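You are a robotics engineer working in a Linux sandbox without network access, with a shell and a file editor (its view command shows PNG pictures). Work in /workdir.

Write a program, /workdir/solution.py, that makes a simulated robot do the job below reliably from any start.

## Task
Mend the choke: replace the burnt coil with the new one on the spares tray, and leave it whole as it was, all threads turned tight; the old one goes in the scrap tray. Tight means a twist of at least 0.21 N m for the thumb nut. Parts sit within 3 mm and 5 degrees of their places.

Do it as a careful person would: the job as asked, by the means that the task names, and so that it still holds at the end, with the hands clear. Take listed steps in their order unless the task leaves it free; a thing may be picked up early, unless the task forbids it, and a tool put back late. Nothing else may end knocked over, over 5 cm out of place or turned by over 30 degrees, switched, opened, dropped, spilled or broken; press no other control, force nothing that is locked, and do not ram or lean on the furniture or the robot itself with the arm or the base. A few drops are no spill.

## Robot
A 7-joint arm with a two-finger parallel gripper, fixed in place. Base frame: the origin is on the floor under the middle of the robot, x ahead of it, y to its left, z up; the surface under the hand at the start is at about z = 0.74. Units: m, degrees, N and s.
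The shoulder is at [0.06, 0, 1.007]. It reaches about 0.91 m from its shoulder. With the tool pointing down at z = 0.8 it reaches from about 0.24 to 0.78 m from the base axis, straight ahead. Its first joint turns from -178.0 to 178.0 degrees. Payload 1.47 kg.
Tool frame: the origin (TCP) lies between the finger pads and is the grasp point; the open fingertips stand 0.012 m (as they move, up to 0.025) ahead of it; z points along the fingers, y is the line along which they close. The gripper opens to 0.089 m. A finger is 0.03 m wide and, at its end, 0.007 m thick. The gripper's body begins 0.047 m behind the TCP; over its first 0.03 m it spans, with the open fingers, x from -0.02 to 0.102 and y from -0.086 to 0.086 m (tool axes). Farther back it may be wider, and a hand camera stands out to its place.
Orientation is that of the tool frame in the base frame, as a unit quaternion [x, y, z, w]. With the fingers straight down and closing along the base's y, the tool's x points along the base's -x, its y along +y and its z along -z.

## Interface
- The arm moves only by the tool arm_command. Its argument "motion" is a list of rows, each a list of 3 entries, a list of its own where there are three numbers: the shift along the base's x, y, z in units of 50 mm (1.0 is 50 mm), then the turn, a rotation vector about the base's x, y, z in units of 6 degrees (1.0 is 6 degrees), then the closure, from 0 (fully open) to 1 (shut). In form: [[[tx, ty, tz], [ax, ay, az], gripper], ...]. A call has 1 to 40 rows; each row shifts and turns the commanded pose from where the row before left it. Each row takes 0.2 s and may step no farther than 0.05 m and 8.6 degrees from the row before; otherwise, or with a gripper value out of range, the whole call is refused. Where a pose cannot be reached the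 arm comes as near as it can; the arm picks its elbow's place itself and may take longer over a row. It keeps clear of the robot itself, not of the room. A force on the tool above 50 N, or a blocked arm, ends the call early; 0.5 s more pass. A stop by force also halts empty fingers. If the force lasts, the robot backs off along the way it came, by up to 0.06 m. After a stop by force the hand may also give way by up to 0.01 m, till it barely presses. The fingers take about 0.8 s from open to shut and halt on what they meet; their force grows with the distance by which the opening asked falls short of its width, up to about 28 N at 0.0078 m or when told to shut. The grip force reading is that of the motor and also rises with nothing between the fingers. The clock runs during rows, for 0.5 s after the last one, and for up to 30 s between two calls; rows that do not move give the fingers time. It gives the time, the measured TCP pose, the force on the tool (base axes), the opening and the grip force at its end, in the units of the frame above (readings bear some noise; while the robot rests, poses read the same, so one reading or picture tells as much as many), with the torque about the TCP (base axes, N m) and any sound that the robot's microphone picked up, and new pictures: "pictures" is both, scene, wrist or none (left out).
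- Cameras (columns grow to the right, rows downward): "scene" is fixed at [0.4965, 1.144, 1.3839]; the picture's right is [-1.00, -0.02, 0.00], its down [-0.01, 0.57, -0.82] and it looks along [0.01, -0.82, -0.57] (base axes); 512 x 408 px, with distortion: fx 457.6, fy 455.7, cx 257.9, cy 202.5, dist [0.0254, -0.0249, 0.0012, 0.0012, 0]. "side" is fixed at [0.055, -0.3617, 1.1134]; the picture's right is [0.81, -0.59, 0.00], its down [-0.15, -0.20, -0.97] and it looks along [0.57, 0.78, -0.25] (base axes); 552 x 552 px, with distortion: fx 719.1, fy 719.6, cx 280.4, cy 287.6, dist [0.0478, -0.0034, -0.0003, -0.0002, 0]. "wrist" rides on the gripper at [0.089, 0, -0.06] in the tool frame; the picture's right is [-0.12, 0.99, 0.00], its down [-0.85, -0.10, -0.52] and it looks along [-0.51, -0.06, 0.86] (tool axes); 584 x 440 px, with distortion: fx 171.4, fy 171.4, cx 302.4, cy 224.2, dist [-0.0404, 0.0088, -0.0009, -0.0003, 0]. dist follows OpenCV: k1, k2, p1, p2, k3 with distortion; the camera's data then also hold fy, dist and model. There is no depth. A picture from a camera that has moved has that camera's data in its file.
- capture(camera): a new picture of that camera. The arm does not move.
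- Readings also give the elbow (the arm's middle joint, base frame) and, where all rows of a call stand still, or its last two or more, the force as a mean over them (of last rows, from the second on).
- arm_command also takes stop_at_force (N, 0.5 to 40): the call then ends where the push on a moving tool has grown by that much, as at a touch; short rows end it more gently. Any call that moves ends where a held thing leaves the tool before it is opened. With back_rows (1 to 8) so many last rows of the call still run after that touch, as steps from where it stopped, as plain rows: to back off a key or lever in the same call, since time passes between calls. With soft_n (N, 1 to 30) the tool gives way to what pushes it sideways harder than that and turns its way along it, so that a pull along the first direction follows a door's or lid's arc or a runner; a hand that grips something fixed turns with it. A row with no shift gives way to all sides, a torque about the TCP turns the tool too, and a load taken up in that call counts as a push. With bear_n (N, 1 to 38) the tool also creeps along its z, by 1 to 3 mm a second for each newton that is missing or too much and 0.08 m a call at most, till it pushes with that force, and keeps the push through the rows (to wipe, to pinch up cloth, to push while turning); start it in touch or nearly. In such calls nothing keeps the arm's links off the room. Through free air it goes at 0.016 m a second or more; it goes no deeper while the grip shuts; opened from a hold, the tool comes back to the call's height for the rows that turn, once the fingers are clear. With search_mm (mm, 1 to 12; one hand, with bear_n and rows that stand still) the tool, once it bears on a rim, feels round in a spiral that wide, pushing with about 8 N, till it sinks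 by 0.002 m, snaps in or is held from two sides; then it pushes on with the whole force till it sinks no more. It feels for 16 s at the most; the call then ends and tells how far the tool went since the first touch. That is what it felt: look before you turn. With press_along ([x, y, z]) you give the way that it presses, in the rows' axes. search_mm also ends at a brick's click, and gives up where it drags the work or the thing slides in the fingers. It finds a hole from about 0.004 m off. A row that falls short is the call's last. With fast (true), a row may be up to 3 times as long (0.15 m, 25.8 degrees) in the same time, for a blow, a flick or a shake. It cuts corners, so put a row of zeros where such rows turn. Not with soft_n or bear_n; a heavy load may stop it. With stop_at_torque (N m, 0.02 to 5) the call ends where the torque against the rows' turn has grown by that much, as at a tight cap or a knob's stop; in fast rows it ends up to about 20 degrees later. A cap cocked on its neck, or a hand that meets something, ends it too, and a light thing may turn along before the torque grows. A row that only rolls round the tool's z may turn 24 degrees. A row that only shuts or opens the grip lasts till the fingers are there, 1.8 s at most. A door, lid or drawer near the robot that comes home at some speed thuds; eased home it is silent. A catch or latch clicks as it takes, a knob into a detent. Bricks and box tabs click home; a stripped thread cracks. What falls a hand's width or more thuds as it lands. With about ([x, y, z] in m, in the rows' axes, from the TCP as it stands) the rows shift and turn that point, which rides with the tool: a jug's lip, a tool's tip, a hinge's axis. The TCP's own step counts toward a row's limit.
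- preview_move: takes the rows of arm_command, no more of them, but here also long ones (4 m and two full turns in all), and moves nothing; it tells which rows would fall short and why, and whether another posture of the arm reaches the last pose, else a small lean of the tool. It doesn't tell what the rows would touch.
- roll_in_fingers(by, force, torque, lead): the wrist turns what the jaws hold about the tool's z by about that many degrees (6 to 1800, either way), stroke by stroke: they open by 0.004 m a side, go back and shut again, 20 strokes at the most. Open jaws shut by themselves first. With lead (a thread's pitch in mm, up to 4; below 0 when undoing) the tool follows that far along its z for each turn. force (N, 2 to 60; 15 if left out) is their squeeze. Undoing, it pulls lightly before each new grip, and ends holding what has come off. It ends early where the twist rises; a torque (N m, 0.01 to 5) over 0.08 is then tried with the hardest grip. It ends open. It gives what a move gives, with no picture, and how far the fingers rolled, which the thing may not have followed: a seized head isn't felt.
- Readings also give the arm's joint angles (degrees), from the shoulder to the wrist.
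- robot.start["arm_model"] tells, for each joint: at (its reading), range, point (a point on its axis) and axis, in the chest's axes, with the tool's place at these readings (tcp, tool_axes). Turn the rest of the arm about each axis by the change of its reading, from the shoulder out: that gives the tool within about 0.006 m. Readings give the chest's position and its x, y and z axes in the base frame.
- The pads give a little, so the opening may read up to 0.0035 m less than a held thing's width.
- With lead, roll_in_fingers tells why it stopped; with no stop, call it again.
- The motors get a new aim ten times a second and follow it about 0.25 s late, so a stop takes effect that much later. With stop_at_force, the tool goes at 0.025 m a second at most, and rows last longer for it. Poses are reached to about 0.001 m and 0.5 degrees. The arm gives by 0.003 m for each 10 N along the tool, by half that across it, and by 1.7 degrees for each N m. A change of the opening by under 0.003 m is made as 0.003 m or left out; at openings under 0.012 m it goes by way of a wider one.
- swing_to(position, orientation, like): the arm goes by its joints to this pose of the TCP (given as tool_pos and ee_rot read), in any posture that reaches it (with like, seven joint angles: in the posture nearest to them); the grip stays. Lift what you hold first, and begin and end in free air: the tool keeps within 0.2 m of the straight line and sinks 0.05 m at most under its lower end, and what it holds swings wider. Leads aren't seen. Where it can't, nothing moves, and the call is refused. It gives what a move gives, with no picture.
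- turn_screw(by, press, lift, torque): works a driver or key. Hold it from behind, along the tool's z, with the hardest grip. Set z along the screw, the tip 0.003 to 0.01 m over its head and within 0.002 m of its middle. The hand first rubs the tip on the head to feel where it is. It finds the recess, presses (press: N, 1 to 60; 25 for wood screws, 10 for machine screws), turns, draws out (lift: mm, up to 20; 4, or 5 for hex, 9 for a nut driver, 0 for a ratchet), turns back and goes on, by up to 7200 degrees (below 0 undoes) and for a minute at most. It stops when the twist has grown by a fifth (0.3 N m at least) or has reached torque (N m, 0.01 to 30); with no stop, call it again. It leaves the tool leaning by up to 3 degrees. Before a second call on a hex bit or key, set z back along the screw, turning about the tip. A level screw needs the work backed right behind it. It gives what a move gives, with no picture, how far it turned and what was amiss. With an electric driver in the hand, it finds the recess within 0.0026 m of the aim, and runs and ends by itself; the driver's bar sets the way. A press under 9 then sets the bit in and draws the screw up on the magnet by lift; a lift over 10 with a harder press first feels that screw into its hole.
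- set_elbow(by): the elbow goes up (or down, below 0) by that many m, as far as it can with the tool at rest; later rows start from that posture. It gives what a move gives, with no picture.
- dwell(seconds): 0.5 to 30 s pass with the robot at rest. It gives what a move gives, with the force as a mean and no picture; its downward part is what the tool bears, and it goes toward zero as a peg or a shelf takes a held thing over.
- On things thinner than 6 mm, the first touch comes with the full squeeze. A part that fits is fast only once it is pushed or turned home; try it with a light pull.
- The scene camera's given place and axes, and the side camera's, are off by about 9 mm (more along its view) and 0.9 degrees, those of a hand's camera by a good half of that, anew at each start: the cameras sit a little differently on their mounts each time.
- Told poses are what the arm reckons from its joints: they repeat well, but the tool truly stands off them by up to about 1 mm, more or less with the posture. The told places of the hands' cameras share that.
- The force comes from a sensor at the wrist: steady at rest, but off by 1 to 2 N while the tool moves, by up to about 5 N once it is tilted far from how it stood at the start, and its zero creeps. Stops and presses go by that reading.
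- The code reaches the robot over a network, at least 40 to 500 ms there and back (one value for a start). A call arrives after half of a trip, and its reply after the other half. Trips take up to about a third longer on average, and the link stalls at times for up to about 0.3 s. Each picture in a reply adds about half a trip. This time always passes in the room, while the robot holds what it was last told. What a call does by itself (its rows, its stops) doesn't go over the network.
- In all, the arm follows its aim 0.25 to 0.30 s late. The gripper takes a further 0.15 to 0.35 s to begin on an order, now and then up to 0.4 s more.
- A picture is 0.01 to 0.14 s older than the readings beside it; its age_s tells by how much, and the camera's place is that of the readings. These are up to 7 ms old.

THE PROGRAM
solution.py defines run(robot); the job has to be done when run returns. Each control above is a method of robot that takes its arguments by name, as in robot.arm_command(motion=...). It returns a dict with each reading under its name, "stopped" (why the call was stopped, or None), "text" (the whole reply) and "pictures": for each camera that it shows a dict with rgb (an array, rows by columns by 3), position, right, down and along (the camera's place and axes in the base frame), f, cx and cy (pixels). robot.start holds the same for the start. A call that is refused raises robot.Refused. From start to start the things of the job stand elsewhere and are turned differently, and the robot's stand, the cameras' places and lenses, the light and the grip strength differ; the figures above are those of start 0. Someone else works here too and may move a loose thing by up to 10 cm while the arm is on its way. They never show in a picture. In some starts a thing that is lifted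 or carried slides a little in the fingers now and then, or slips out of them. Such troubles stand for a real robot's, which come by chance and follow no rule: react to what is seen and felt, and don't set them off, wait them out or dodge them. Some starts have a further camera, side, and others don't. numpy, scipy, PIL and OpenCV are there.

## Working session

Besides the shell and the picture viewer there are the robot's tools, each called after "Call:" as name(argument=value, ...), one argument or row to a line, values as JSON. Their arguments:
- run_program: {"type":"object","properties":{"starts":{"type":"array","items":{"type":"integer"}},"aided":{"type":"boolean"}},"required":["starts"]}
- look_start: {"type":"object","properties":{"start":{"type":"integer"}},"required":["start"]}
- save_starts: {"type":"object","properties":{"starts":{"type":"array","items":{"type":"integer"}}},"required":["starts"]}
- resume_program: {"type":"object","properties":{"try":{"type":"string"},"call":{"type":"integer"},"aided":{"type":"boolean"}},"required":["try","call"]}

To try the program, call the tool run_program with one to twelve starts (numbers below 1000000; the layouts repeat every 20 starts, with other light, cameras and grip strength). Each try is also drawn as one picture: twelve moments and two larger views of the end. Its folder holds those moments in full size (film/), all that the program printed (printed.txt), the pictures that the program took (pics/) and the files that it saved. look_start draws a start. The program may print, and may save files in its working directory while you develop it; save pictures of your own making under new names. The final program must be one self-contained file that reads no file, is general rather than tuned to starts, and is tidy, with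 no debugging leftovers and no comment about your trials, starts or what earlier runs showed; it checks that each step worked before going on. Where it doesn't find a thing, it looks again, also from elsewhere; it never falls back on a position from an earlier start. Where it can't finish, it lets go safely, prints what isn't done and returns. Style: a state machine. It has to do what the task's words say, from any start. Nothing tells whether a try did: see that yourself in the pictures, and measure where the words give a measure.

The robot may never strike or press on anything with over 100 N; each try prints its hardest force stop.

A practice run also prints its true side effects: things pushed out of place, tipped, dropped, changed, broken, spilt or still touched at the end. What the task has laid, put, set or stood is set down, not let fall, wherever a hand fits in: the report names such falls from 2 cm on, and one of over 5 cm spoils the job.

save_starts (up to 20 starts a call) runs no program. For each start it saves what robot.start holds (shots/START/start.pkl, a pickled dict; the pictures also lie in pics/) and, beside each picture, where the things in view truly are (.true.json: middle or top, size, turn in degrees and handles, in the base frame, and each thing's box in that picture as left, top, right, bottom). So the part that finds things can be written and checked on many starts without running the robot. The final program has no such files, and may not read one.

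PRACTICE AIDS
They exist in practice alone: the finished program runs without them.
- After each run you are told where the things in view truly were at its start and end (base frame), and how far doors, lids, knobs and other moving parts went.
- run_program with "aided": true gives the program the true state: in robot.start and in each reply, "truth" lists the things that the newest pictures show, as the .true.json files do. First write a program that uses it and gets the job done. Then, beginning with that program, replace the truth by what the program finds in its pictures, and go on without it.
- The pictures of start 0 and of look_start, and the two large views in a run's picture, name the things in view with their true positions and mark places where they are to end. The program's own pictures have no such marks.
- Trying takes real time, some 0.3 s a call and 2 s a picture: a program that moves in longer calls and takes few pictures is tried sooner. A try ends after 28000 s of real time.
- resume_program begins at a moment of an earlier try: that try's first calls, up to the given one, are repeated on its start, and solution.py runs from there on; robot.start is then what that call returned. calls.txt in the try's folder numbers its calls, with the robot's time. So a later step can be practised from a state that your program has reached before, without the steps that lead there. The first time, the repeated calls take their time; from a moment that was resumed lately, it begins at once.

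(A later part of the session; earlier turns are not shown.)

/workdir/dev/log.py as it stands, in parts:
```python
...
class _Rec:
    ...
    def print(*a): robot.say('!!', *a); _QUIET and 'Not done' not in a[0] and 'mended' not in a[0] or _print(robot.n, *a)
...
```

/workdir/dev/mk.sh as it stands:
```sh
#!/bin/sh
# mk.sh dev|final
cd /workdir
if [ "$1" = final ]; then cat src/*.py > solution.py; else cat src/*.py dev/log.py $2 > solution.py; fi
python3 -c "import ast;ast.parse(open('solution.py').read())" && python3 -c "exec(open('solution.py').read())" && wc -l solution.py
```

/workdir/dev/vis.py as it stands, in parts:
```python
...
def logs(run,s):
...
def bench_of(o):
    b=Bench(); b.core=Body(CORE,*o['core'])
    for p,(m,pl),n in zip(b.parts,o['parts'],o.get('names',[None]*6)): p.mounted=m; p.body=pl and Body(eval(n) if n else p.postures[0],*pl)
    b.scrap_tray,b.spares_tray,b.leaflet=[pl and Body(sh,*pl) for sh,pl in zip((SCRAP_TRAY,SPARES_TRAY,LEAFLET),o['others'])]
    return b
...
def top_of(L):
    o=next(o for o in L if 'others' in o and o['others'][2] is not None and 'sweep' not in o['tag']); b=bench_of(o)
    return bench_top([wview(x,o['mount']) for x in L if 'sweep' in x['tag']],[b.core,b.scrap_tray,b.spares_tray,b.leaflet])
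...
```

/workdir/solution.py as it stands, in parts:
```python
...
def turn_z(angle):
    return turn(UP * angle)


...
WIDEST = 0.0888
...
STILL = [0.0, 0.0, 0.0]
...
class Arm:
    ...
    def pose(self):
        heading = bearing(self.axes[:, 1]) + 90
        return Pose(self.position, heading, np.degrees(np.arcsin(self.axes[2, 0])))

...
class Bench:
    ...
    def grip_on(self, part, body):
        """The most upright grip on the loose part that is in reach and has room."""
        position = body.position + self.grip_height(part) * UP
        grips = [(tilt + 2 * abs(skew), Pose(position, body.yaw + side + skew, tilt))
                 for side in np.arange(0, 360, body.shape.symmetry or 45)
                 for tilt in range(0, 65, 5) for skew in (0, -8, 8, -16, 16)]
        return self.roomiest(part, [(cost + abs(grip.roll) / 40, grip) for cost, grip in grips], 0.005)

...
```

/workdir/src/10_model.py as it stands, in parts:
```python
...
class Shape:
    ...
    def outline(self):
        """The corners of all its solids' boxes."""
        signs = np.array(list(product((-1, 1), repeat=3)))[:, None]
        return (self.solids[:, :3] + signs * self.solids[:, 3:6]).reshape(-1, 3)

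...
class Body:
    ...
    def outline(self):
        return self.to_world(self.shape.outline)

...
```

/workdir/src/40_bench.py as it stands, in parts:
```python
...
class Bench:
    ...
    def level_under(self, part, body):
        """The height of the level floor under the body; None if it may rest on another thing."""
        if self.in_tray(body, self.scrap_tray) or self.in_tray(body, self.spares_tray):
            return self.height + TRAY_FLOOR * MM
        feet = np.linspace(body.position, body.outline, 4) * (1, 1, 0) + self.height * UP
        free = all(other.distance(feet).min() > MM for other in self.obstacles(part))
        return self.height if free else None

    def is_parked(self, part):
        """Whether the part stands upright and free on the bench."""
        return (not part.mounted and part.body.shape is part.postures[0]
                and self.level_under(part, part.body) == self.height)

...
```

```bash
cd /workdir && cat > dev/inject.py <<'E'

# ---- DEV ONLY: lets parts fall to practise the recovery
_QUIET = True; _DROPS = 4; _RATE = 0.3
class _Inject:
    def __init__(s, robot):
        s._r = robot; s.rng = np.random.default_rng(int(abs(np.sum(robot.start['pictures']['wrist']['rgb'])))); s.left = _DROPS; s.skip = int(s.rng.integers(0, 4))
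    def __getattr__(s, n): return getattr(s._r, n)
    def arm_command(s, motion, **k):
        j = _JOB[0]; h = j.hand
        if not (s.left and h.held and not h.held.mounted and not k and len(motion) > 7 and j.arm.gripped_width and s.rng.random() < _RATE + .2):
            return s._r.arm_command(motion=motion, **k)
        if s.skip:
            s.skip -= 1; return s._r.arm_command(motion=motion, **k)
        s.left -= 1; s.skip = int(s.rng.integers(0, 2)); n = int(s.rng.integers(4, len(motion)))
        wide = float(np.clip(1 - (j.arm.opening + .012) / WIDEST, 0, 1))
        rv = turn_z(s.rng.uniform(0, 360)) @ (s.rng.uniform(0, 1.2), 0, 0)
        if abs(j.arm.pose.tilt) > 5: rv *= 0
        rows = list(motion[:n]) + [[[0, 0, .1], rv.tolist(), 1.0]] * 5 + [[STILL, STILL, wide]] * 2 + [[[0, 0, -.1], (-rv).tolist(), 1.0]] * 5
        o = s._r.arm_command(motion=rows[-40:]); o['stopped'] = 'in row 0: INJECTED the held thing left the tool'
        return o
def _wrap(robot): return _Inject(robot)
E
dev/mk.sh dev dev/inject.py; python3 -m pyflakes solution.py 2>/dev/null | head; python3 - <<'E'
import sys; sys.path.insert(0,'dev')
from vis import *
for n in ('NUT','YOKE','GOOD_COIL'):
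    for p in eval(n): print(n,p.width,p.foot,p.outline.min(0),p.outline.max(0))
L=logs(14,3); o=L[20]; B=bench_of(o); B.top=top_of(L)
for p in B.parts[:5]:
    t=time.time(); print(p.name,B.level_under(p,p.body),B.is_parked(p),B.grip_on(p),'%.2f'%(time.time()-t))
E
```

```text
1592 solution.py
NUT 28.0 [0. 0. 0.] [-14. -14.   0.] [14. 14. 15.]
NUT 28.0 [ 10.   0. -14.] [-10. -14.   0.] [ 5. 14. 28.]
NUT 28.0 [  0.   0. -15.] [-14. -14.   0.] [14. 14. 15.]
YOKE 26.0 [0. 0. 0.] [-48. -13.   0.] [48. 13. 18.]
YOKE 18.0 [  0.  -9. -13.] [-48.  -9.   0.] [48.  9. 26.]
GOOD_COIL 50.0 [0. 0. 0.] [-25. -25.   0.] [25. 25. 48.]
GOOD_COIL 46.0 [ 24.   0. -25.] [-24. -25.   0.] [24. 25. 50.]
thumb nut 0.7417089594481204 True Pose(position=array([ 0.5173, -0.151 ,  0.7704]), heading=np.float64(-18.529183552021916), tilt=np.float64(0.0), lean=0.0) 0.04
thumb nut 0.7417089594481204 True Pose(position=array([ 0.517 , -0.05  ,  0.7704]), heading=np.float64(-1.667504331218538), tilt=np.float64(0.0), lean=0.0) 0.04
yoke 0.7417089594481204 True Pose(position=array([0.6971, 0.1078, 0.7695]), heading=np.float64(49.28578065691767), tilt=np.float64(0.0), lean=0.0) 0.01
burnt coil 0.7457089594481204 False Pose(position=array([ 0.3505, -0.3686,  0.7977]), heading=np.float64(-39.98604248011543), tilt=np.float64(0.0), lean=0.0) 0.02
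new coil 0.7417089594481204 True Pose(position=array([ 0.5975, -0.1732,  0.7937]), heading=np.float64(-17.80132662508519), tilt=np.float64(0.0), lean=0.0) 0.02
```

Call:
run_program(
  starts=[20,21,22,27,33,34,35,36,37,38,39,26],
  aided=true,
)

```text
start 20: the program crashed; ended at 9 s after 1 calls; force stops 0; side effects: none; picture: runs/015_start20/film.png
truly, at the start (base frame, m): choke core middle [0.608, 0.352, 0.799], turned -33.0 degrees; coil middle [0.577, 0.372, 0.797], turned -33.0 degrees; coil middle [0.493, 0.652, 0.77], turned 68.0 degrees; yoke bar middle [0.608, 0.352, 0.836], turned -33.0 degrees; thumb nut middle [0.577, 0.372, 0.854], turned -33.0 degrees; thumb nut middle [0.639, 0.332, 0.854], turned -33.0 degrees; burnt coil middle [0.639, 0.331, 0.797], turned -33.0 degrees; scrap tray top [0.566, 0.101, 0.744], turned -90.0 degrees; scrap tray middle [0.566, 0.101, 0.753], turned -90.0 degrees
truly, at the end (base frame, m): choke core middle [0.608, 0.352, 0.799], turned -33.0 degrees; coil middle [0.577, 0.372, 0.797], turned -33.0 degrees; coil middle [0.493, 0.652, 0.77], turned 68.0 degrees; yoke bar middle [0.608, 0.352, 0.836], turned -33.0 degrees; thumb nut middle [0.577, 0.372, 0.854], turned -33.0 degrees; thumb nut middle [0.639, 0.332, 0.854], turned -33.0 degrees; burnt coil middle [0.639, 0.331, 0.797], turned -33.0 degrees; scrap tray top [0.566, 0.101, 0.744], turned -90.0 degrees; scrap tray middle [0.566, 0.101, 0.753], turned -90.0 degrees
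on_bench
    self.sweep()
    ~~~~~~~~~~^^
  File "solution.py", line 1365, in sweep
    self.arm.travel(pose_with_roll(position, 0, 30), position[2])
    ~~~~~~~~~~~~~~~^^^^^^^^^^^^^^^^^^^^^^^^^^^^^^^^^^^^^^^^^^^^^^
  File "solution.py", line 866, in travel
    stop = self.send(rows)
  File "solution.py", line 796, in send
    reply = self.robot.arm_command(motion=rows[first:first + 40], **guards)
  File "solution.py", line 1544, in g
    s.say(f"#{s.n} t{o['clock']} {tag} {len(k.get('motion', []))} {kk} p{o['tool_pos']} h{wrap(bearing(R[:, 1]) + 90):.1f} t{np.degrees(np.arcsin(R[2, 0])):.1f},{np.degrees(np.arcsin(R[2, 1])):.1f} j{o['joint angles'][6]:.0f} F{np.round(o.get('mean force', o['wrist_force']),1).tolist()} M{o['moment'][2]} w{o['grip_width']} g{o['gripper_force']:.0f} {str(o['stopped'] or '').replace('the force on the tool changed','FORCE;').split(';')[0][8:70]}".replace(', ', ','), *[f'{a}={o[a]}' for a in o if 'sound' in a or 'heard' in a or 'since' in a or 'short' in a])
    ~~~~~^^^^^^^^^^^^^^^^^^^^^^^^^^^^^^^^^^^^^^^^^^^^^^^^^^^^^^^^^^^^^^^^^^^^^^^^^^^^^^^^^^^^^^^^^^^^^^^^^^^^^^^^^^^^^^^^^^^^^^^^^^^^^^^^^^^^^^^^^^^^^^^^^^^^^^^^^^^^^^^^^^^^^^^^^^^^^^^^^^^^^^^^^^^^^^^^^^^^^^^^^^^^^^^^^^^^^^^^^^^^^^^^^^^^^^^^^^^^^^^^^^^^^^^^^^^^^^^^^^^^^^^^^^^^^^^^^^^^^^^^^^^^^^^^^^^^^^^^^^^^^^^^^^^^^^^^^^^^^^^^^^^^^^^^^^^^^^^^^^^^^^^^^^^^^^^^^^^^^^^^^^^^^^^^^^^^^^^^^^^^^^^^^^^^^^^^^^^^^^^^^^^^^^^^^^^^^^^^^^^^^^^^^^^^^^^^^^^^^^^^^^^^^^^^^^^^^^^^^^^^^^^^^^^^^^^^^^^^^^^^^^^^^^^^^^^^^^^^^^^^^^^^^^^^^^^^^^^^^^^^^^^^^^^^^^^^^^^^^^^^^^^^^^^^^^^
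  File "solution.py", line 1529, in say
    def say(s, *a): print(*a, file=s.f, flush=True)
                    ~~~~~^^^^^^^^^^^^^^^^^^^^^^^^^^
TypeError: print() got an unexpected keyword argument 'file'

During handling of the above exception, another exception occurred:

Traceback (most recent call last):
  File "solution.py", line 1570, in run
    except Exception: _print(_tb.format_exc()[-700:]); robot.say(_tb.format_exc())
                                                       ~~~~~~~~~^^^^^^^^^^^^^^^^^^
  File "solution.py", line 1529, in say
    def say(s, *a): print(*a, file=s.f, flush=True)
                    ~~~~~^^^^^^^^^^^^^^^^^^^^^^^^^^
TypeError: print() got an unexpected keyword argument 'file'

start 21: the program crashed; ended at 10 s after 1 calls; force stops 0; side effects: none; picture: runs/015_start21/film.png
truly, at the start (base frame, m): choke core middle [0.453, 0.541, 0.793], turned -156.0 degrees; coil middle [0.417, 0.762, 0.763], turned 136.0 degrees; coil middle [0.419, 0.526, 0.791], turned -156.0 degrees; yoke bar middle [0.454, 0.541, 0.83], turned -156.0 degrees; thumb nut middle [0.488, 0.557, 0.848], turned -156.0 degrees; thumb nut middle [0.419, 0.526, 0.848], turned -156.0 degrees; burnt coil middle [0.488, 0.557, 0.791], turned -156.0 degrees; scrap tray top [0.359, 0.345, 0.737], turned -165.0 degrees; scrap tray middle [0.359, 0.345, 0.747], turned -165.0 degrees
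truly, at the end (base frame, m): choke core middle [0.453, 0.541, 0.793], turned -156.0 degrees; coil middle [0.417, 0.762, 0.763], turned 136.0 degrees; coil middle [0.419, 0.526, 0.791], turned -156.0 degrees; yoke bar middle [0.454, 0.541, 0.83], turned -156.0 degrees; thumb nut middle [0.488, 0.557, 0.848], turned -156.0 degrees; thumb nut middle [0.419, 0.526, 0.848], turned -156.0 degrees; burnt coil middle [0.488, 0.557, 0.791], turned -156.0 degrees; scrap tray top [0.359, 0.345, 0.737], turned -165.0 degrees; leaflet middle [0.675, 0.299, 0.87], turned -98.0 degrees; scrap tray middle [0.359, 0.345, 0.747], turned -165.0 degrees
on_bench
    self.sweep()
    ~~~~~~~~~~^^
  File "solution.py", line 1365, in sweep
    self.arm.travel(pose_with_roll(position, 0, 30), position[2])
    ~~~~~~~~~~~~~~~^^^^^^^^^^^^^^^^^^^^^^^^^^^^^^^^^^^^^^^^^^^^^^
  File "solution.py", line 866, in travel
    stop = self.send(rows)
  File "solution.py", line 796, in send
    reply = self.robot.arm_command(motion=rows[first:first + 40], **guards)
  File "solution.py", line 1544, in g
    s.say(f"#{s.n} t{o['clock']} {tag} {len(k.get('motion', []))} {kk} p{o['tool_pos']} h{wrap(bearing(R[:, 1]) + 90):.1f} t{np.degrees(np.arcsin(R[2, 0])):.1f},{np.degrees(np.arcsin(R[2, 1])):.1f} j{o['joint angles'][6]:.0f} F{np.round(o.get('mean force', o['wrist_force']),1).tolist()} M{o['moment'][2]} w{o['grip_width']} g{o['gripper_force']:.0f} {str(o['stopped'] or '').replace('the force on the tool changed','FORCE;').split(';')[0][8:70]}".replace(', ', ','), *[f'{a}={o[a]}' for a in o if 'sound' in a or 'heard' in a or 'since' in a or 'short' in a])
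    ~~~~~^^^^^^^^^^^^^^^^^^^^^^^^^^^^^^^^^^^^^^^^^^^^^^^^^^^^^^^^^^^^^^^^^^^^^^^^^^^^^^^^^^^^^^^^^^^^^^^^^^^^^^^^^^^^^^^^^^^^^^^^^^^^^^^^^^^^^^^^^^^^^^^^^^^^^^^^^^^^^^^^^^^^^^^^^^^^^^^^^^^^^^^^^^^^^^^^^^^^^^^^^^^^^^^^^^^^^^^^^^^^^^^^^^^^^^^^^^^^^^^^^^^^^^^^^^^^^^^^^^^^^^^^^^^^^^^^^^^^^^^^^^^^^^^^^^^^^^^^^^^^^^^^^^^^^^^^^^^^^^^^^^^^^^^^^^^^^^^^^^^^^^^^^^^^^^^^^^^^^^^^^^^^^^^^^^^^^^^^^^^^^^^^^^^^^^^^^^^^^^^^^^^^^^^^^^^^^^^^^^^^^^^^^^^^^^^^^^^^^^^^^^^^^^^^^^^^^^^^^^^^^^^^^^^^^^^^^^^^^^^^^^^^^^^^^^^^^^^^^^^^^^^^^^^^^^^^^^^^^^^^^^^^^^^^^^^^^^^^^^^^^^^^^^^^^^^
  File "solution.py", line 1529, in say
    def say(s, *a): print(*a, file=s.f, flush=True)
                    ~~~~~^^^^^^^^^^^^^^^^^^^^^^^^^^
TypeError: print() got an unexpected keyword argument 'file'

During handling of the above exception, another exception occurred:

Traceback (most recent call last):
  File "solution.py", line 1570, in run
    except Exception: _print(_tb.format_exc()[-700:]); robot.say(_tb.format_exc())
                                                       ~~~~~~~~~^^^^^^^^^^^^^^^^^^
  File "solution.py", line 1529, in say
    def say(s, *a): print(*a, file=s.f, flush=True)
                    ~~~~~^^^^^^^^^^^^^^^^^^^^^^^^^^
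TypeError: print() got an unexpected keyword argument 'file'

start 22: the program crashed; ended at 10 s after 1 calls; force stops 0; side effects: none; picture: runs/015_start22/film.png
truly, at the start (base frame, m): choke core middle [0.466, 0.372, 0.801], turned -139.0 degrees; coil middle [0.58, 0.636, 0.774], turned 76.0 degrees; coil middle [0.44, 0.35, 0.799], turned -139.0 degrees; yoke bar middle [0.466, 0.372, 0.834], turned -139.0 degrees; thumb nut middle [0.491, 0.395, 0.85], turned -139.0 degrees; thumb nut middle [0.44, 0.35, 0.85], turned -139.0 degrees; burnt coil middle [0.491, 0.395, 0.799], turned -139.0 degrees; scrap tray top [0.569, -0.006, 0.751], turned -86.0 degrees
truly, at the end (base frame, m): choke core middle [0.466, 0.372, 0.801], turned -139.0 degrees; coil middle [0.58, 0.636, 0.774], turned 76.0 degrees; coil middle [0.44, 0.35, 0.799], turned -139.0 degrees; yoke bar middle [0.466, 0.372, 0.834], turned -139.0 degrees; thumb nut middle [0.491, 0.395, 0.85], turned -139.0 degrees; thumb nut middle [0.44, 0.35, 0.85], turned -139.0 degrees; burnt coil middle [0.491, 0.395, 0.799], turned -139.0 degrees; scrap tray top [0.569, -0.006, 0.751], turned -86.0 degrees; scrap tray middle [0.569, -0.006, 0.76], turned -86.0 degrees; leaflet middle [0.786, 0.259, 0.883], turned -91.0 degrees
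on_bench
    self.sweep()
    ~~~~~~~~~~^^
  File "solution.py", line 1365, in sweep
    self.arm.travel(pose_with_roll(position, 0, 30), position[2])
    ~~~~~~~~~~~~~~~^^^^^^^^^^^^^^^^^^^^^^^^^^^^^^^^^^^^^^^^^^^^^^
  File "solution.py", line 866, in travel
    stop = self.send(rows)
  File "solution.py", line 796, in send
    reply = self.robot.arm_command(motion=rows[first:first + 40], **guards)
  File "solution.py", line 1544, in g
    s.say(f"#{s.n} t{o['clock']} {tag} {len(k.get('motion', []))} {kk} p{o['tool_pos']} h{wrap(bearing(R[:, 1]) + 90):.1f} t{np.degrees(np.arcsin(R[2, 0])):.1f},{np.degrees(np.arcsin(R[2, 1])):.1f} j{o['joint angles'][6]:.0f} F{np.round(o.get('mean force', o['wrist_force']),1).tolist()} M{o['moment'][2]} w{o['grip_width']} g{o['gripper_force']:.0f} {str(o['stopped'] or '').replace('the force on the tool changed','FORCE;').split(';')[0][8:70]}".replace(', ', ','), *[f'{a}={o[a]}' for a in o if 'sound' in a or 'heard' in a or 'since' in a or 'short' in a])
    ~~~~~^^^^^^^^^^^^^^^^^^^^^^^^^^^^^^^^^^^^^^^^^^^^^^^^^^^^^^^^^^^^^^^^^^^^^^^^^^^^^^^^^^^^^^^^^^^^^^^^^^^^^^^^^^^^^^^^^^^^^^^^^^^^^^^^^^^^^^^^^^^^^^^^^^^^^^^^^^^^^^^^^^^^^^^^^^^^^^^^^^^^^^^^^^^^^^^^^^^^^^^^^^^^^^^^^^^^^^^^^^^^^^^^^^^^^^^^^^^^^^^^^^^^^^^^^^^^^^^^^^^^^^^^^^^^^^^^^^^^^^^^^^^^^^^^^^^^^^^^^^^^^^^^^^^^^^^^^^^^^^^^^^^^^^^^^^^^^^^^^^^^^^^^^^^^^^^^^^^^^^^^^^^^^^^^^^^^^^^^^^^^^^^^^^^^^^^^^^^^^^^^^^^^^^^^^^^^^^^^^^^^^^^^^^^^^^^^^^^^^^^^^^^^^^^^^^^^^^^^^^^^^^^^^^^^^^^^^^^^^^^^^^^^^^^^^^^^^^^^^^^^^^^^^^^^^^^^^^^^^^^^^^^^^^^^^^^^^^^^^^^^^^^^^^^^^^^
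  File "solution.py", line 1529, in say
    def say(s, *a): print(*a, file=s.f, flush=True)
                    ~~~~~^^^^^^^^^^^^^^^^^^^^^^^^^^
TypeError: print() got an unexpected keyword argument 'file'

During handling of the above exception, another exception occurred:

Traceback (most recent call last):
  File "solution.py", line 1570, in run
    except Exception: _print(_tb.format_exc()[-700:]); robot.say(_tb.format_exc())
                                                       ~~~~~~~~~^^^^^^^^^^^^^^^^^^
  File "solution.py", line 1529, in say
    def say(s, *a): print(*a, file=s.f, flush=True)
                    ~~~~~^^^^^^^^^^^^^^^^^^^^^^^^^^
TypeError: print() got an unexpected keyword argument 'file'

start 27: the program crashed; ended at 5 s after 1 calls; force stops 0; side effects: none; picture: runs/015_start27/film.png
truly, at the start (base frame, m): choke core middle [0.335, -0.414, 0.791], turned -126.0 degrees; coil middle [0.687, -0.376, 0.761], turned 126.0 degrees; coil middle [0.313, -0.445, 0.789], turned -126.0 degrees; yoke bar middle [0.335, -0.414, 0.829], turned -126.0 degrees; thumb nut middle [0.357, -0.384, 0.846], turned -126.0 degrees; thumb nut middle [0.313, -0.445, 0.846], turned -126.0 degrees; burnt coil middle [0.357, -0.384, 0.789], turned -126.0 degrees; scrap tray top [0.067, -0.435, 0.735], turned 170.0 degrees; scrap tray middle [0.067, -0.435, 0.744], turned 170.0 degrees; leaflet middle [0.362, -0.626, 0.866], turned -169.0 degrees
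truly, at the end (base frame, m): choke core middle [0.335, -0.414, 0.791], turned -126.0 degrees; coil middle [0.687, -0.376, 0.761], turned 126.0 degrees; coil middle [0.313, -0.445, 0.789], turned -126.0 degrees; yoke bar middle [0.335, -0.414, 0.829], turned -126.0 degrees; thumb nut middle [0.357, -0.384, 0.846], turned -126.0 degrees; thumb nut middle [0.313, -0.445, 0.846], turned -126.0 degrees; burnt coil middle [0.357, -0.384, 0.789], turned -126.0 degrees; scrap tray top [0.067, -0.435, 0.735], turned 170.0 degrees; scrap tray middle [0.067, -0.435, 0.744], turned 170.0 degrees; leaflet middle [0.362, -0.626, 0.866], turned -169.0 degrees
on_bench
    self.sweep()
    ~~~~~~~~~~^^
  File "solution.py", line 1365, in sweep
    self.arm.travel(pose_with_roll(position, 0, 30), position[2])
    ~~~~~~~~~~~~~~~^^^^^^^^^^^^^^^^^^^^^^^^^^^^^^^^^^^^^^^^^^^^^^
  File "solution.py", line 866, in travel
    stop = self.send(rows)
  File "solution.py", line 796, in send
    reply = self.robot.arm_command(motion=rows[first:first + 40], **guards)
  File "solution.py", line 1544, in g
    s.say(f"#{s.n} t{o['clock']} {tag} {len(k.get('motion', []))} {kk} p{o['tool_pos']} h{wrap(bearing(R[:, 1]) + 90):.1f} t{np.degrees(np.arcsin(R[2, 0])):.1f},{np.degrees(np.arcsin(R[2, 1])):.1f} j{o['joint angles'][6]:.0f} F{np.round(o.get('mean force', o['wrist_force']),1).tolist()} M{o['moment'][2]} w{o['grip_width']} g{o['gripper_force']:.0f} {str(o['stopped'] or '').replace('the force on the tool changed','FORCE;').split(';')[0][8:70]}".replace(', ', ','), *[f'{a}={o[a]}' for a in o if 'sound' in a or 'heard' in a or 'since' in a or 'short' in a])
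    ~~~~~^^^^^^^^^^^^^^^^^^^^^^^^^^^^^^^^^^^^^^^^^^^^^^^^^^^^^^^^^^^^^^^^^^^^^^^^^^^^^^^^^^^^^^^^^^^^^^^^^^^^^^^^^^^^^^^^^^^^^^^^^^^^^^^^^^^^^^^^^^^^^^^^^^^^^^^^^^^^^^^^^^^^^^^^^^^^^^^^^^^^^^^^^^^^^^^^^^^^^^^^^^^^^^^^^^^^^^^^^^^^^^^^^^^^^^^^^^^^^^^^^^^^^^^^^^^^^^^^^^^^^^^^^^^^^^^^^^^^^^^^^^^^^^^^^^^^^^^^^^^^^^^^^^^^^^^^^^^^^^^^^^^^^^^^^^^^^^^^^^^^^^^^^^^^^^^^^^^^^^^^^^^^^^^^^^^^^^^^^^^^^^^^^^^^^^^^^^^^^^^^^^^^^^^^^^^^^^^^^^^^^^^^^^^^^^^^^^^^^^^^^^^^^^^^^^^^^^^^^^^^^^^^^^^^^^^^^^^^^^^^^^^^^^^^^^^^^^^^^^^^^^^^^^^^^^^^^^^^^^^^^^^^^^^^^^^^^^^^^^^^^^^^^^^^^^^
  File "solution.py", line 1529, in say
    def say(s, *a): print(*a, file=s.f, flush=True)
                    ~~~~~^^^^^^^^^^^^^^^^^^^^^^^^^^
TypeError: print() got an unexpected keyword argument 'file'

During handling of the above exception, another exception occurred:

Traceback (most recent call last):
  File "solution.py", line 1570, in run
    except Exception: _print(_tb.format_exc()[-700:]); robot.say(_tb.format_exc())
                                                       ~~~~~~~~~^^^^^^^^^^^^^^^^^^
  File "solution.py", line 1529, in say
    def say(s, *a): print(*a, file=s.f, flush=True)
                    ~~~~~^^^^^^^^^^^^^^^^^^^^^^^^^^
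TypeError: print() got an unexpected keyword argument 'file'

start 33: the program crashed; ended at 12 s after 1 calls; force stops 0; side effects: none; picture: runs/015_start33/film.png
truly, at the start (base frame, m): choke core middle [0.536, 0.383, 0.801], turned -75.0 degrees; coil middle [0.527, 0.416, 0.799], turned -75.0 degrees; coil middle [0.442, 0.748, 0.774], turned 128.0 degrees; yoke bar middle [0.536, 0.383, 0.835], turned -75.0 degrees; thumb nut middle [0.527, 0.416, 0.851], turned -75.0 degrees; thumb nut middle [0.545, 0.351, 0.851], turned -75.0 degrees; burnt coil middle [0.545, 0.35, 0.799], turned -75.0 degrees; scrap tray top [0.623, 0.12, 0.752], turned -85.0 degrees
truly, at the end (base frame, m): choke core middle [0.536, 0.383, 0.801], turned -75.0 degrees; coil middle [0.527, 0.416, 0.799], turned -75.0 degrees; coil middle [0.442, 0.748, 0.774], turned 128.0 degrees; yoke bar middle [0.536, 0.383, 0.835], turned -75.0 degrees; thumb nut middle [0.527, 0.416, 0.851], turned -75.0 degrees; thumb nut middle [0.545, 0.351, 0.851], turned -75.0 degrees; burnt coil middle [0.545, 0.35, 0.799], turned -75.0 degrees; scrap tray top [0.623, 0.12, 0.752], turned -85.0 degrees; scrap tray middle [0.623, 0.12, 0.762], turned -85.0 degrees
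on_bench
    self.sweep()
    ~~~~~~~~~~^^
  File "solution.py", line 1365, in sweep
    self.arm.travel(pose_with_roll(position, 0, 30), position[2])
    ~~~~~~~~~~~~~~~^^^^^^^^^^^^^^^^^^^^^^^^^^^^^^^^^^^^^^^^^^^^^^
  File "solution.py", line 866, in travel
    stop = self.send(rows)
  File "solution.py", line 796, in send
    reply = self.robot.arm_command(motion=rows[first:first + 40], **guards)
  File "solution.py", line 1544, in g
    s.say(f"#{s.n} t{o['clock']} {tag} {len(k.get('motion', []))} {kk} p{o['tool_pos']} h{wrap(bearing(R[:, 1]) + 90):.1f} t{np.degrees(np.arcsin(R[2, 0])):.1f},{np.degrees(np.arcsin(R[2, 1])):.1f} j{o['joint angles'][6]:.0f} F{np.round(o.get('mean force', o['wrist_force']),1).tolist()} M{o['moment'][2]} w{o['grip_width']} g{o['gripper_force']:.0f} {str(o['stopped'] or '').replace('the force on the tool changed','FORCE;').split(';')[0][8:70]}".replace(', ', ','), *[f'{a}={o[a]}' for a in o if 'sound' in a or 'heard' in a or 'since' in a or 'short' in a])
    ~~~~~^^^^^^^^^^^^^^^^^^^^^^^^^^^^^^^^^^^^^^^^^^^^^^^^^^^^^^^^^^^^^^^^^^^^^^^^^^^^^^^^^^^^^^^^^^^^^^^^^^^^^^^^^^^^^^^^^^^^^^^^^^^^^^^^^^^^^^^^^^^^^^^^^^^^^^^^^^^^^^^^^^^^^^^^^^^^^^^^^^^^^^^^^^^^^^^^^^^^^^^^^^^^^^^^^^^^^^^^^^^^^^^^^^^^^^^^^^^^^^^^^^^^^^^^^^^^^^^^^^^^^^^^^^^^^^^^^^^^^^^^^^^^^^^^^^^^^^^^^^^^^^^^^^^^^^^^^^^^^^^^^^^^^^^^^^^^^^^^^^^^^^^^^^^^^^^^^^^^^^^^^^^^^^^^^^^^^^^^^^^^^^^^^^^^^^^^^^^^^^^^^^^^^^^^^^^^^^^^^^^^^^^^^^^^^^^^^^^^^^^^^^^^^^^^^^^^^^^^^^^^^^^^^^^^^^^^^^^^^^^^^^^^^^^^^^^^^^^^^^^^^^^^^^^^^^^^^^^^^^^^^^^^^^^^^^^^^^^^^^^^^^^^^^^^^^^
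  File "solution.py", line 1529, in say
    def say(s, *a): print(*a, file=s.f, flush=True)
                    ~~~~~^^^^^^^^^^^^^^^^^^^^^^^^^^
TypeError: print() got an unexpected keyword argument 'file'

During handling of the above exception, another exception occurred:

Traceback (most recent call last):
  File "solution.py", line 1570, in run
    except Exception: _print(_tb.format_exc()[-700:]); robot.say(_tb.format_exc())
                                                       ~~~~~~~~~^^^^^^^^^^^^^^^^^^
  File "solution.py", line 1529, in say
    def say(s, *a): print(*a, file=s.f, flush=True)
                    ~~~~~^^^^^^^^^^^^^^^^^^^^^^^^^^
TypeError: print() got an unexpected keyword argument 'file'

start 34: the program crashed; ended at 9 s after 1 calls; force stops 0; side effects: none; picture: runs/015_start34/film.png
truly, at the start (base frame, m): choke core middle [0.521, 0.433, 0.804], turned -154.0 degrees; coil middle [0.514, 0.647, 0.776], turned -178.0 degrees; coil middle [0.49, 0.418, 0.802], turned -154.0 degrees; yoke bar middle [0.521, 0.433, 0.839], turned -154.0 degrees; thumb nut middle [0.553, 0.449, 0.855], turned -154.0 degrees; thumb nut middle [0.49, 0.418, 0.855], turned -154.0 degrees; burnt coil middle [0.553, 0.449, 0.802], turned -154.0 degrees; scrap tray top [0.5, 0.129, 0.752], turned -109.0 degrees; scrap tray middle [0.5, 0.129, 0.762], turned -109.0 degrees
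truly, at the end (base frame, m): choke core middle [0.521, 0.433, 0.804], turned -154.0 degrees; coil middle [0.514, 0.647, 0.776], turned -178.0 degrees; coil middle [0.49, 0.418, 0.802], turned -154.0 degrees; yoke bar middle [0.521, 0.433, 0.839], turned -154.0 degrees; thumb nut middle [0.553, 0.449, 0.855], turned -154.0 degrees; thumb nut middle [0.49, 0.418, 0.855], turned -154.0 degrees; burnt coil middle [0.553, 0.449, 0.802], turned -154.0 degrees; scrap tray top [0.5, 0.129, 0.752], turned -109.0 degrees; scrap tray middle [0.5, 0.129, 0.762], turned -109.0 degrees
on_bench
    self.sweep()
    ~~~~~~~~~~^^
  File "solution.py", line 1365, in sweep
    self.arm.travel(pose_with_roll(position, 0, 30), position[2])
    ~~~~~~~~~~~~~~~^^^^^^^^^^^^^^^^^^^^^^^^^^^^^^^^^^^^^^^^^^^^^^
  File "solution.py", line 866, in travel
    stop = self.send(rows)
  File "solution.py", line 796, in send
    reply = self.robot.arm_command(motion=rows[first:first + 40], **guards)
  File "solution.py", line 1544, in g
    s.say(f"#{s.n} t{o['clock']} {tag} {len(k.get('motion', []))} {kk} p{o['tool_pos']} h{wrap(bearing(R[:, 1]) + 90):.1f} t{np.degrees(np.arcsin(R[2, 0])):.1f},{np.degrees(np.arcsin(R[2, 1])):.1f} j{o['joint angles'][6]:.0f} F{np.round(o.get('mean force', o['wrist_force']),1).tolist()} M{o['moment'][2]} w{o['grip_width']} g{o['gripper_force']:.0f} {str(o['stopped'] or '').replace('the force on the tool changed','FORCE;').split(';')[0][8:70]}".replace(', ', ','), *[f'{a}={o[a]}' for a in o if 'sound' in a or 'heard' in a or 'since' in a or 'short' in a])
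    ~~~~~^^^^^^^^^^^^^^^^^^^^^^^^^^^^^^^^^^^^^^^^^^^^^^^^^^^^^^^^^^^^^^^^^^^^^^^^^^^^^^^^^^^^^^^^^^^^^^^^^^^^^^^^^^^^^^^^^^^^^^^^^^^^^^^^^^^^^^^^^^^^^^^^^^^^^^^^^^^^^^^^^^^^^^^^^^^^^^^^^^^^^^^^^^^^^^^^^^^^^^^^^^^^^^^^^^^^^^^^^^^^^^^^^^^^^^^^^^^^^^^^^^^^^^^^^^^^^^^^^^^^^^^^^^^^^^^^^^^^^^^^^^^^^^^^^^^^^^^^^^^^^^^^^^^^^^^^^^^^^^^^^^^^^^^^^^^^^^^^^^^^^^^^^^^^^^^^^^^^^^^^^^^^^^^^^^^^^^^^^^^^^^^^^^^^^^^^^^^^^^^^^^^^^^^^^^^^^^^^^^^^^^^^^^^^^^^^^^^^^^^^^^^^^^^^^^^^^^^^^^^^^^^^^^^^^^^^^^^^^^^^^^^^^^^^^^^^^^^^^^^^^^^^^^^^^^^^^^^^^^^^^^^^^^^^^^^^^^^^^^^^^^^^^^^^^^^
  File "solution.py", line 1529, in say
    def say(s, *a): print(*a, file=s.f, flush=True)
                    ~~~~~^^^^^^^^^^^^^^^^^^^^^^^^^^
TypeError: print() got an unexpected keyword argument 'file'

During handling of the above exception, another exception occurred:

Traceback (most recent call last):
  File "solution.py", line 1570, in run
    except Exception: _print(_tb.format_exc()[-700:]); robot.say(_tb.format_exc())
                                                       ~~~~~~~~~^^^^^^^^^^^^^^^^^^
  File "solution.py", line 1529, in say
    def say(s, *a): print(*a, file=s.f, flush=True)
                    ~~~~~^^^^^^^^^^^^^^^^^^^^^^^^^^
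TypeError: print() got an unexpected keyword argument 'file'

start 35: the program crashed; ended at 10 s after 1 calls; force stops 0; side effects: none; picture: runs/015_start35/film.png
truly, at the start (base frame, m): choke core middle [0.355, 0.432, 0.808], turned -114.0 degrees; coil middle [0.444, 0.768, 0.778], turned 51.0 degrees; coil middle [0.341, 0.398, 0.805], turned -114.0 degrees; yoke bar middle [0.355, 0.432, 0.844], turned -114.0 degrees; thumb nut middle [0.37, 0.465, 0.861], turned -114.0 degrees; thumb nut middle [0.341, 0.399, 0.861], turned -114.0 degrees; burnt coil middle [0.37, 0.465, 0.805], turned -114.0 degrees; scrap tray top [0.435, 0.16, 0.754], turned -98.0 degrees
truly, at the end (base frame, m): choke core middle [0.355, 0.432, 0.808], turned -114.0 degrees; coil middle [0.444, 0.768, 0.778], turned 51.0 degrees; coil middle [0.341, 0.398, 0.805], turned -114.0 degrees; yoke bar middle [0.355, 0.432, 0.844], turned -114.0 degrees; thumb nut middle [0.37, 0.465, 0.861], turned -114.0 degrees; thumb nut middle [0.341, 0.399, 0.861], turned -114.0 degrees; burnt coil middle [0.37, 0.465, 0.805], turned -114.0 degrees; scrap tray top [0.435, 0.16, 0.754], turned -98.0 degrees; scrap tray middle [0.435, 0.16, 0.764], turned -98.0 degrees; leaflet middle [0.719, 0.374, 0.886], turned -82.0 degrees
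on_bench
    self.sweep()
    ~~~~~~~~~~^^
  File "solution.py", line 1365, in sweep
    self.arm.travel(pose_with_roll(position, 0, 30), position[2])
    ~~~~~~~~~~~~~~~^^^^^^^^^^^^^^^^^^^^^^^^^^^^^^^^^^^^^^^^^^^^^^
  File "solution.py", line 866, in travel
    stop = self.send(rows)
  File "solution.py", line 796, in send
    reply = self.robot.arm_command(motion=rows[first:first + 40], **guards)
  File "solution.py", line 1544, in g
    s.say(f"#{s.n} t{o['clock']} {tag} {len(k.get('motion', []))} {kk} p{o['tool_pos']} h{wrap(bearing(R[:, 1]) + 90):.1f} t{np.degrees(np.arcsin(R[2, 0])):.1f},{np.degrees(np.arcsin(R[2, 1])):.1f} j{o['joint angles'][6]:.0f} F{np.round(o.get('mean force', o['wrist_force']),1).tolist()} M{o['moment'][2]} w{o['grip_width']} g{o['gripper_force']:.0f} {str(o['stopped'] or '').replace('the force on the tool changed','FORCE;').split(';')[0][8:70]}".replace(', ', ','), *[f'{a}={o[a]}' for a in o if 'sound' in a or 'heard' in a or 'since' in a or 'short' in a])
    ~~~~~^^^^^^^^^^^^^^^^^^^^^^^^^^^^^^^^^^^^^^^^^^^^^^^^^^^^^^^^^^^^^^^^^^^^^^^^^^^^^^^^^^^^^^^^^^^^^^^^^^^^^^^^^^^^^^^^^^^^^^^^^^^^^^^^^^^^^^^^^^^^^^^^^^^^^^^^^^^^^^^^^^^^^^^^^^^^^^^^^^^^^^^^^^^^^^^^^^^^^^^^^^^^^^^^^^^^^^^^^^^^^^^^^^^^^^^^^^^^^^^^^^^^^^^^^^^^^^^^^^^^^^^^^^^^^^^^^^^^^^^^^^^^^^^^^^^^^^^^^^^^^^^^^^^^^^^^^^^^^^^^^^^^^^^^^^^^^^^^^^^^^^^^^^^^^^^^^^^^^^^^^^^^^^^^^^^^^^^^^^^^^^^^^^^^^^^^^^^^^^^^^^^^^^^^^^^^^^^^^^^^^^^^^^^^^^^^^^^^^^^^^^^^^^^^^^^^^^^^^^^^^^^^^^^^^^^^^^^^^^^^^^^^^^^^^^^^^^^^^^^^^^^^^^^^^^^^^^^^^^^^^^^^^^^^^^^^^^^^^^^^^^^^^^^^^^^
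  File "solution.py", line 1529, in say
    def say(s, *a): print(*a, file=s.f, flush=True)
                    ~~~~~^^^^^^^^^^^^^^^^^^^^^^^^^^
TypeError: print() got an unexpected keyword argument 'file'

During handling of the above exception, another exception occurred:

Traceback (most recent call last):
  File "solution.py", line 1570, in run
    except Exception: _print(_tb.format_exc()[-700:]); robot.say(_tb.format_exc())
                                                       ~~~~~~~~~^^^^^^^^^^^^^^^^^^
  File "solution.py", line 1529, in say
    def say(s, *a): print(*a, file=s.f, flush=True)
                    ~~~~~^^^^^^^^^^^^^^^^^^^^^^^^^^
TypeError: print() got an unexpected keyword argument 'file'

start 36: the program crashed; ended at 9 s after 1 calls; force stops 0; side effects: none; picture: runs/015_start36/film.png
truly, at the start (base frame, m): choke core middle [0.548, 0.413, 0.797], turned -151.0 degrees; coil middle [0.544, 0.649, 0.768], turned 22.0 degrees; coil middle [0.517, 0.396, 0.794], turned -151.0 degrees; yoke bar middle [0.548, 0.413, 0.833], turned -151.0 degrees; thumb nut middle [0.58, 0.431, 0.85], turned -151.0 degrees; thumb nut middle [0.517, 0.396, 0.85], turned -151.0 degrees; burnt coil middle [0.58, 0.431, 0.794], turned -151.0 degrees; scrap tray top [0.614, 0.042, 0.743], turned -98.0 degrees; leaflet middle [0.783, 0.374, 0.876], turned -88.0 degrees; scrap tray middle [0.614, 0.042, 0.754], turned -98.0 degrees
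truly, at the end (base frame, m): choke core middle [0.548, 0.413, 0.797], turned -151.0 degrees; coil middle [0.544, 0.649, 0.768], turned 22.0 degrees; coil middle [0.517, 0.396, 0.794], turned -151.0 degrees; yoke bar middle [0.548, 0.413, 0.833], turned -151.0 degrees; thumb nut middle [0.58, 0.431, 0.85], turned -151.0 degrees; thumb nut middle [0.517, 0.396, 0.85], turned -151.0 degrees; burnt coil middle [0.58, 0.431, 0.794], turned -151.0 degrees; scrap tray top [0.614, 0.042, 0.743], turned -98.0 degrees; scrap tray middle [0.614, 0.042, 0.754], turned -98.0 degrees
on_bench
    self.sweep()
    ~~~~~~~~~~^^
  File "solution.py", line 1365, in sweep
    self.arm.travel(pose_with_roll(position, 0, 30), position[2])
    ~~~~~~~~~~~~~~~^^^^^^^^^^^^^^^^^^^^^^^^^^^^^^^^^^^^^^^^^^^^^^
  File "solution.py", line 866, in travel
    stop = self.send(rows)
  File "solution.py", line 796, in send
    reply = self.robot.arm_command(motion=rows[first:first + 40], **guards)
  File "solution.py", line 1544, in g
    s.say(f"#{s.n} t{o['clock']} {tag} {len(k.get('motion', []))} {kk} p{o['tool_pos']} h{wrap(bearing(R[:, 1]) + 90):.1f} t{np.degrees(np.arcsin(R[2, 0])):.1f},{np.degrees(np.arcsin(R[2, 1])):.1f} j{o['joint angles'][6]:.0f} F{np.round(o.get('mean force', o['wrist_force']),1).tolist()} M{o['moment'][2]} w{o['grip_width']} g{o['gripper_force']:.0f} {str(o['stopped'] or '').replace('the force on the tool changed','FORCE;').split(';')[0][8:70]}".replace(', ', ','), *[f'{a}={o[a]}' for a in o if 'sound' in a or 'heard' in a or 'since' in a or 'short' in a])
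    ~~~~~^^^^^^^^^^^^^^^^^^^^^^^^^^^^^^^^^^^^^^^^^^^^^^^^^^^^^^^^^^^^^^^^^^^^^^^^^^^^^^^^^^^^^^^^^^^^^^^^^^^^^^^^^^^^^^^^^^^^^^^^^^^^^^^^^^^^^^^^^^^^^^^^^^^^^^^^^^^^^^^^^^^^^^^^^^^^^^^^^^^^^^^^^^^^^^^^^^^^^^^^^^^^^^^^^^^^^^^^^^^^^^^^^^^^^^^^^^^^^^^^^^^^^^^^^^^^^^^^^^^^^^^^^^^^^^^^^^^^^^^^^^^^^^^^^^^^^^^^^^^^^^^^^^^^^^^^^^^^^^^^^^^^^^^^^^^^^^^^^^^^^^^^^^^^^^^^^^^^^^^^^^^^^^^^^^^^^^^^^^^^^^^^^^^^^^^^^^^^^^^^^^^^^^^^^^^^^^^^^^^^^^^^^^^^^^^^^^^^^^^^^^^^^^^^^^^^^^^^^^^^^^^^^^^^^^^^^^^^^^^^^^^^^^^^^^^^^^^^^^^^^^^^^^^^^^^^^^^^^^^^^^^^^^^^^^^^^^^^^^^^^^^^^^^^^^^
  File "solution.py", line 1529, in say
    def say(s, *a): print(*a, file=s.f, flush=True)
                    ~~~~~^^^^^^^^^^^^^^^^^^^^^^^^^^
TypeError: print() got an unexpected keyword argument 'file'

During handling of the above exception, another exception occurred:

Traceback (most recent call last):
  File "solution.py", line 1570, in run
    except Exception: _print(_tb.format_exc()[-700:]); robot.say(_tb.format_exc())
                                                       ~~~~~~~~~^^^^^^^^^^^^^^^^^^
  File "solution.py", line 1529, in say
    def say(s, *a): print(*a, file=s.f, flush=True)
                    ~~~~~^^^^^^^^^^^^^^^^^^^^^^^^^^
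TypeError: print() got an unexpected keyword argument 'file'

start 37: the program crashed; ended at 11 s after 1 calls; force stops 0; side effects: none; picture: runs/015_start37/film.png
truly, at the start (base frame, m): choke core middle [0.507, 0.315, 0.801], turned -55.0 degrees; coil middle [0.583, 0.651, 0.774], turned -165.0 degrees; coil middle [0.527, 0.287, 0.799], turned -55.0 degrees; yoke bar middle [0.507, 0.315, 0.836], turned -55.0 degrees; thumb nut middle [0.487, 0.343, 0.852], turned -55.0 degrees; thumb nut middle [0.526, 0.288, 0.852], turned -55.0 degrees; burnt coil middle [0.487, 0.343, 0.799], turned -55.0 degrees; scrap tray top [0.482, 0.082, 0.751], turned -89.0 degrees; scrap tray middle [0.482, 0.082, 0.762], turned -89.0 degrees
truly, at the end (base frame, m): choke core middle [0.507, 0.315, 0.801], turned -55.0 degrees; coil middle [0.583, 0.651, 0.774], turned -165.0 degrees; coil middle [0.527, 0.287, 0.799], turned -55.0 degrees; yoke bar middle [0.507, 0.315, 0.836], turned -55.0 degrees; thumb nut middle [0.487, 0.343, 0.852], turned -55.0 degrees; thumb nut middle [0.526, 0.288, 0.852], turned -55.0 degrees; burnt coil middle [0.487, 0.343, 0.799], turned -55.0 degrees; scrap tray top [0.482, 0.082, 0.751], turned -89.0 degrees; scrap tray middle [0.482, 0.082, 0.762], turned -89.0 degrees
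on_bench
    self.sweep()
    ~~~~~~~~~~^^
  File "solution.py", line 1365, in sweep
    self.arm.travel(pose_with_roll(position, 0, 30), position[2])
    ~~~~~~~~~~~~~~~^^^^^^^^^^^^^^^^^^^^^^^^^^^^^^^^^^^^^^^^^^^^^^
  File "solution.py", line 866, in travel
    stop = self.send(rows)
  File "solution.py", line 796, in send
    reply = self.robot.arm_command(motion=rows[first:first + 40], **guards)
  File "solution.py", line 1544, in g
    s.say(f"#{s.n} t{o['clock']} {tag} {len(k.get('motion', []))} {kk} p{o['tool_pos']} h{wrap(bearing(R[:, 1]) + 90):.1f} t{np.degrees(np.arcsin(R[2, 0])):.1f},{np.degrees(np.arcsin(R[2, 1])):.1f} j{o['joint angles'][6]:.0f} F{np.round(o.get('mean force', o['wrist_force']),1).tolist()} M{o['moment'][2]} w{o['grip_width']} g{o['gripper_force']:.0f} {str(o['stopped'] or '').replace('the force on the tool changed','FORCE;').split(';')[0][8:70]}".replace(', ', ','), *[f'{a}={o[a]}' for a in o if 'sound' in a or 'heard' in a or 'since' in a or 'short' in a])
    ~~~~~^^^^^^^^^^^^^^^^^^^^^^^^^^^^^^^^^^^^^^^^^^^^^^^^^^^^^^^^^^^^^^^^^^^^^^^^^^^^^^^^^^^^^^^^^^^^^^^^^^^^^^^^^^^^^^^^^^^^^^^^^^^^^^^^^^^^^^^^^^^^^^^^^^^^^^^^^^^^^^^^^^^^^^^^^^^^^^^^^^^^^^^^^^^^^^^^^^^^^^^^^^^^^^^^^^^^^^^^^^^^^^^^^^^^^^^^^^^^^^^^^^^^^^^^^^^^^^^^^^^^^^^^^^^^^^^^^^^^^^^^^^^^^^^^^^^^^^^^^^^^^^^^^^^^^^^^^^^^^^^^^^^^^^^^^^^^^^^^^^^^^^^^^^^^^^^^^^^^^^^^^^^^^^^^^^^^^^^^^^^^^^^^^^^^^^^^^^^^^^^^^^^^^^^^^^^^^^^^^^^^^^^^^^^^^^^^^^^^^^^^^^^^^^^^^^^^^^^^^^^^^^^^^^^^^^^^^^^^^^^^^^^^^^^^^^^^^^^^^^^^^^^^^^^^^^^^^^^^^^^^^^^^^^^^^^^^^^^^^^^^^^^^^^^^^^^
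  File "solution.py", line 1529, in say
    def say(s, *a): print(*a, file=s.f, flush=True)
                    ~~~~~^^^^^^^^^^^^^^^^^^^^^^^^^^
TypeError: print() got an unexpected keyword argument 'file'

During handling of the above exception, another exception occurred:

Traceback (most recent call last):
  File "solution.py", line 1570, in run
    except Exception: _print(_tb.format_exc()[-700:]); robot.say(_tb.format_exc())
                                                       ~~~~~~~~~^^^^^^^^^^^^^^^^^^
  File "solution.py", line 1529, in say
    def say(s, *a): print(*a, file=s.f, flush=True)
                    ~~~~~^^^^^^^^^^^^^^^^^^^^^^^^^^
TypeError: print() got an unexpected keyword argument 'file'

start 38: the program crashed; ended at 13 s after 1 calls; force stops 0; side effects: none; picture: runs/015_start38/film.png
truly, at the start (base frame, m): choke core middle [0.479, 0.483, 0.794], turned -52.0 degrees; coil middle [0.489, 0.68, 0.765], turned 114.0 degrees; coil middle [0.501, 0.454, 0.792], turned -52.0 degrees; yoke bar middle [0.479, 0.483, 0.831], turned -52.0 degrees; thumb nut middle [0.457, 0.512, 0.848], turned -52.0 degrees; thumb nut middle [0.501, 0.454, 0.848], turned -52.0 degrees; burnt coil middle [0.457, 0.512, 0.792], turned -52.0 degrees; scrap tray top [0.406, 0.28, 0.741], turned 105.0 degrees
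truly, at the end (base frame, m): choke core middle [0.479, 0.483, 0.794], turned -52.0 degrees; coil middle [0.489, 0.68, 0.765], turned 114.0 degrees; coil middle [0.501, 0.454, 0.792], turned -52.0 degrees; yoke bar middle [0.479, 0.483, 0.831], turned -52.0 degrees; thumb nut middle [0.457, 0.512, 0.848], turned -52.0 degrees; thumb nut middle [0.501, 0.454, 0.848], turned -52.0 degrees; burnt coil middle [0.457, 0.512, 0.792], turned -52.0 degrees; scrap tray top [0.406, 0.28, 0.741], turned 105.0 degrees; scrap tray middle [0.406, 0.28, 0.751], turned 105.0 degrees; leaflet middle [0.791, 0.33, 0.875], turned -84.0 degrees
on_bench
    self.sweep()
    ~~~~~~~~~~^^
  File "solution.py", line 1365, in sweep
    self.arm.travel(pose_with_roll(position, 0, 30), position[2])
    ~~~~~~~~~~~~~~~^^^^^^^^^^^^^^^^^^^^^^^^^^^^^^^^^^^^^^^^^^^^^^
  File "solution.py", line 866, in travel
    stop = self.send(rows)
  File "solution.py", line 796, in send
    reply = self.robot.arm_command(motion=rows[first:first + 40], **guards)
  File "solution.py", line 1544, in g
    s.say(f"#{s.n} t{o['clock']} {tag} {len(k.get('motion', []))} {kk} p{o['tool_pos']} h{wrap(bearing(R[:, 1]) + 90):.1f} t{np.degrees(np.arcsin(R[2, 0])):.1f},{np.degrees(np.arcsin(R[2, 1])):.1f} j{o['joint angles'][6]:.0f} F{np.round(o.get('mean force', o['wrist_force']),1).tolist()} M{o['moment'][2]} w{o['grip_width']} g{o['gripper_force']:.0f} {str(o['stopped'] or '').replace('the force on the tool changed','FORCE;').split(';')[0][8:70]}".replace(', ', ','), *[f'{a}={o[a]}' for a in o if 'sound' in a or 'heard' in a or 'since' in a or 'short' in a])
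    ~~~~~^^^^^^^^^^^^^^^^^^^^^^^^^^^^^^^^^^^^^^^^^^^^^^^^^^^^^^^^^^^^^^^^^^^^^^^^^^^^^^^^^^^^^^^^^^^^^^^^^^^^^^^^^^^^^^^^^^^^^^^^^^^^^^^^^^^^^^^^^^^^^^^^^^^^^^^^^^^^^^^^^^^^^^^^^^^^^^^^^^^^^^^^^^^^^^^^^^^^^^^^^^^^^^^^^^^^^^^^^^^^^^^^^^^^^^^^^^^^^^^^^^^^^^^^^^^^^^^^^^^^^^^^^^^^^^^^^^^^^^^^^^^^^^^^^^^^^^^^^^^^^^^^^^^^^^^^^^^^^^^^^^^^^^^^^^^^^^^^^^^^^^^^^^^^^^^^^^^^^^^^^^^^^^^^^^^^^^^^^^^^^^^^^^^^^^^^^^^^^^^^^^^^^^^^^^^^^^^^^^^^^^^^^^^^^^^^^^^^^^^^^^^^^^^^^^^^^^^^^^^^^^^^^^^^^^^^^^^^^^^^^^^^^^^^^^^^^^^^^^^^^^^^^^^^^^^^^^^^^^^^^^^^^^^^^^^^^^^^^^^^^^^^^^^^^^^
  File "solution.py", line 1529, in say
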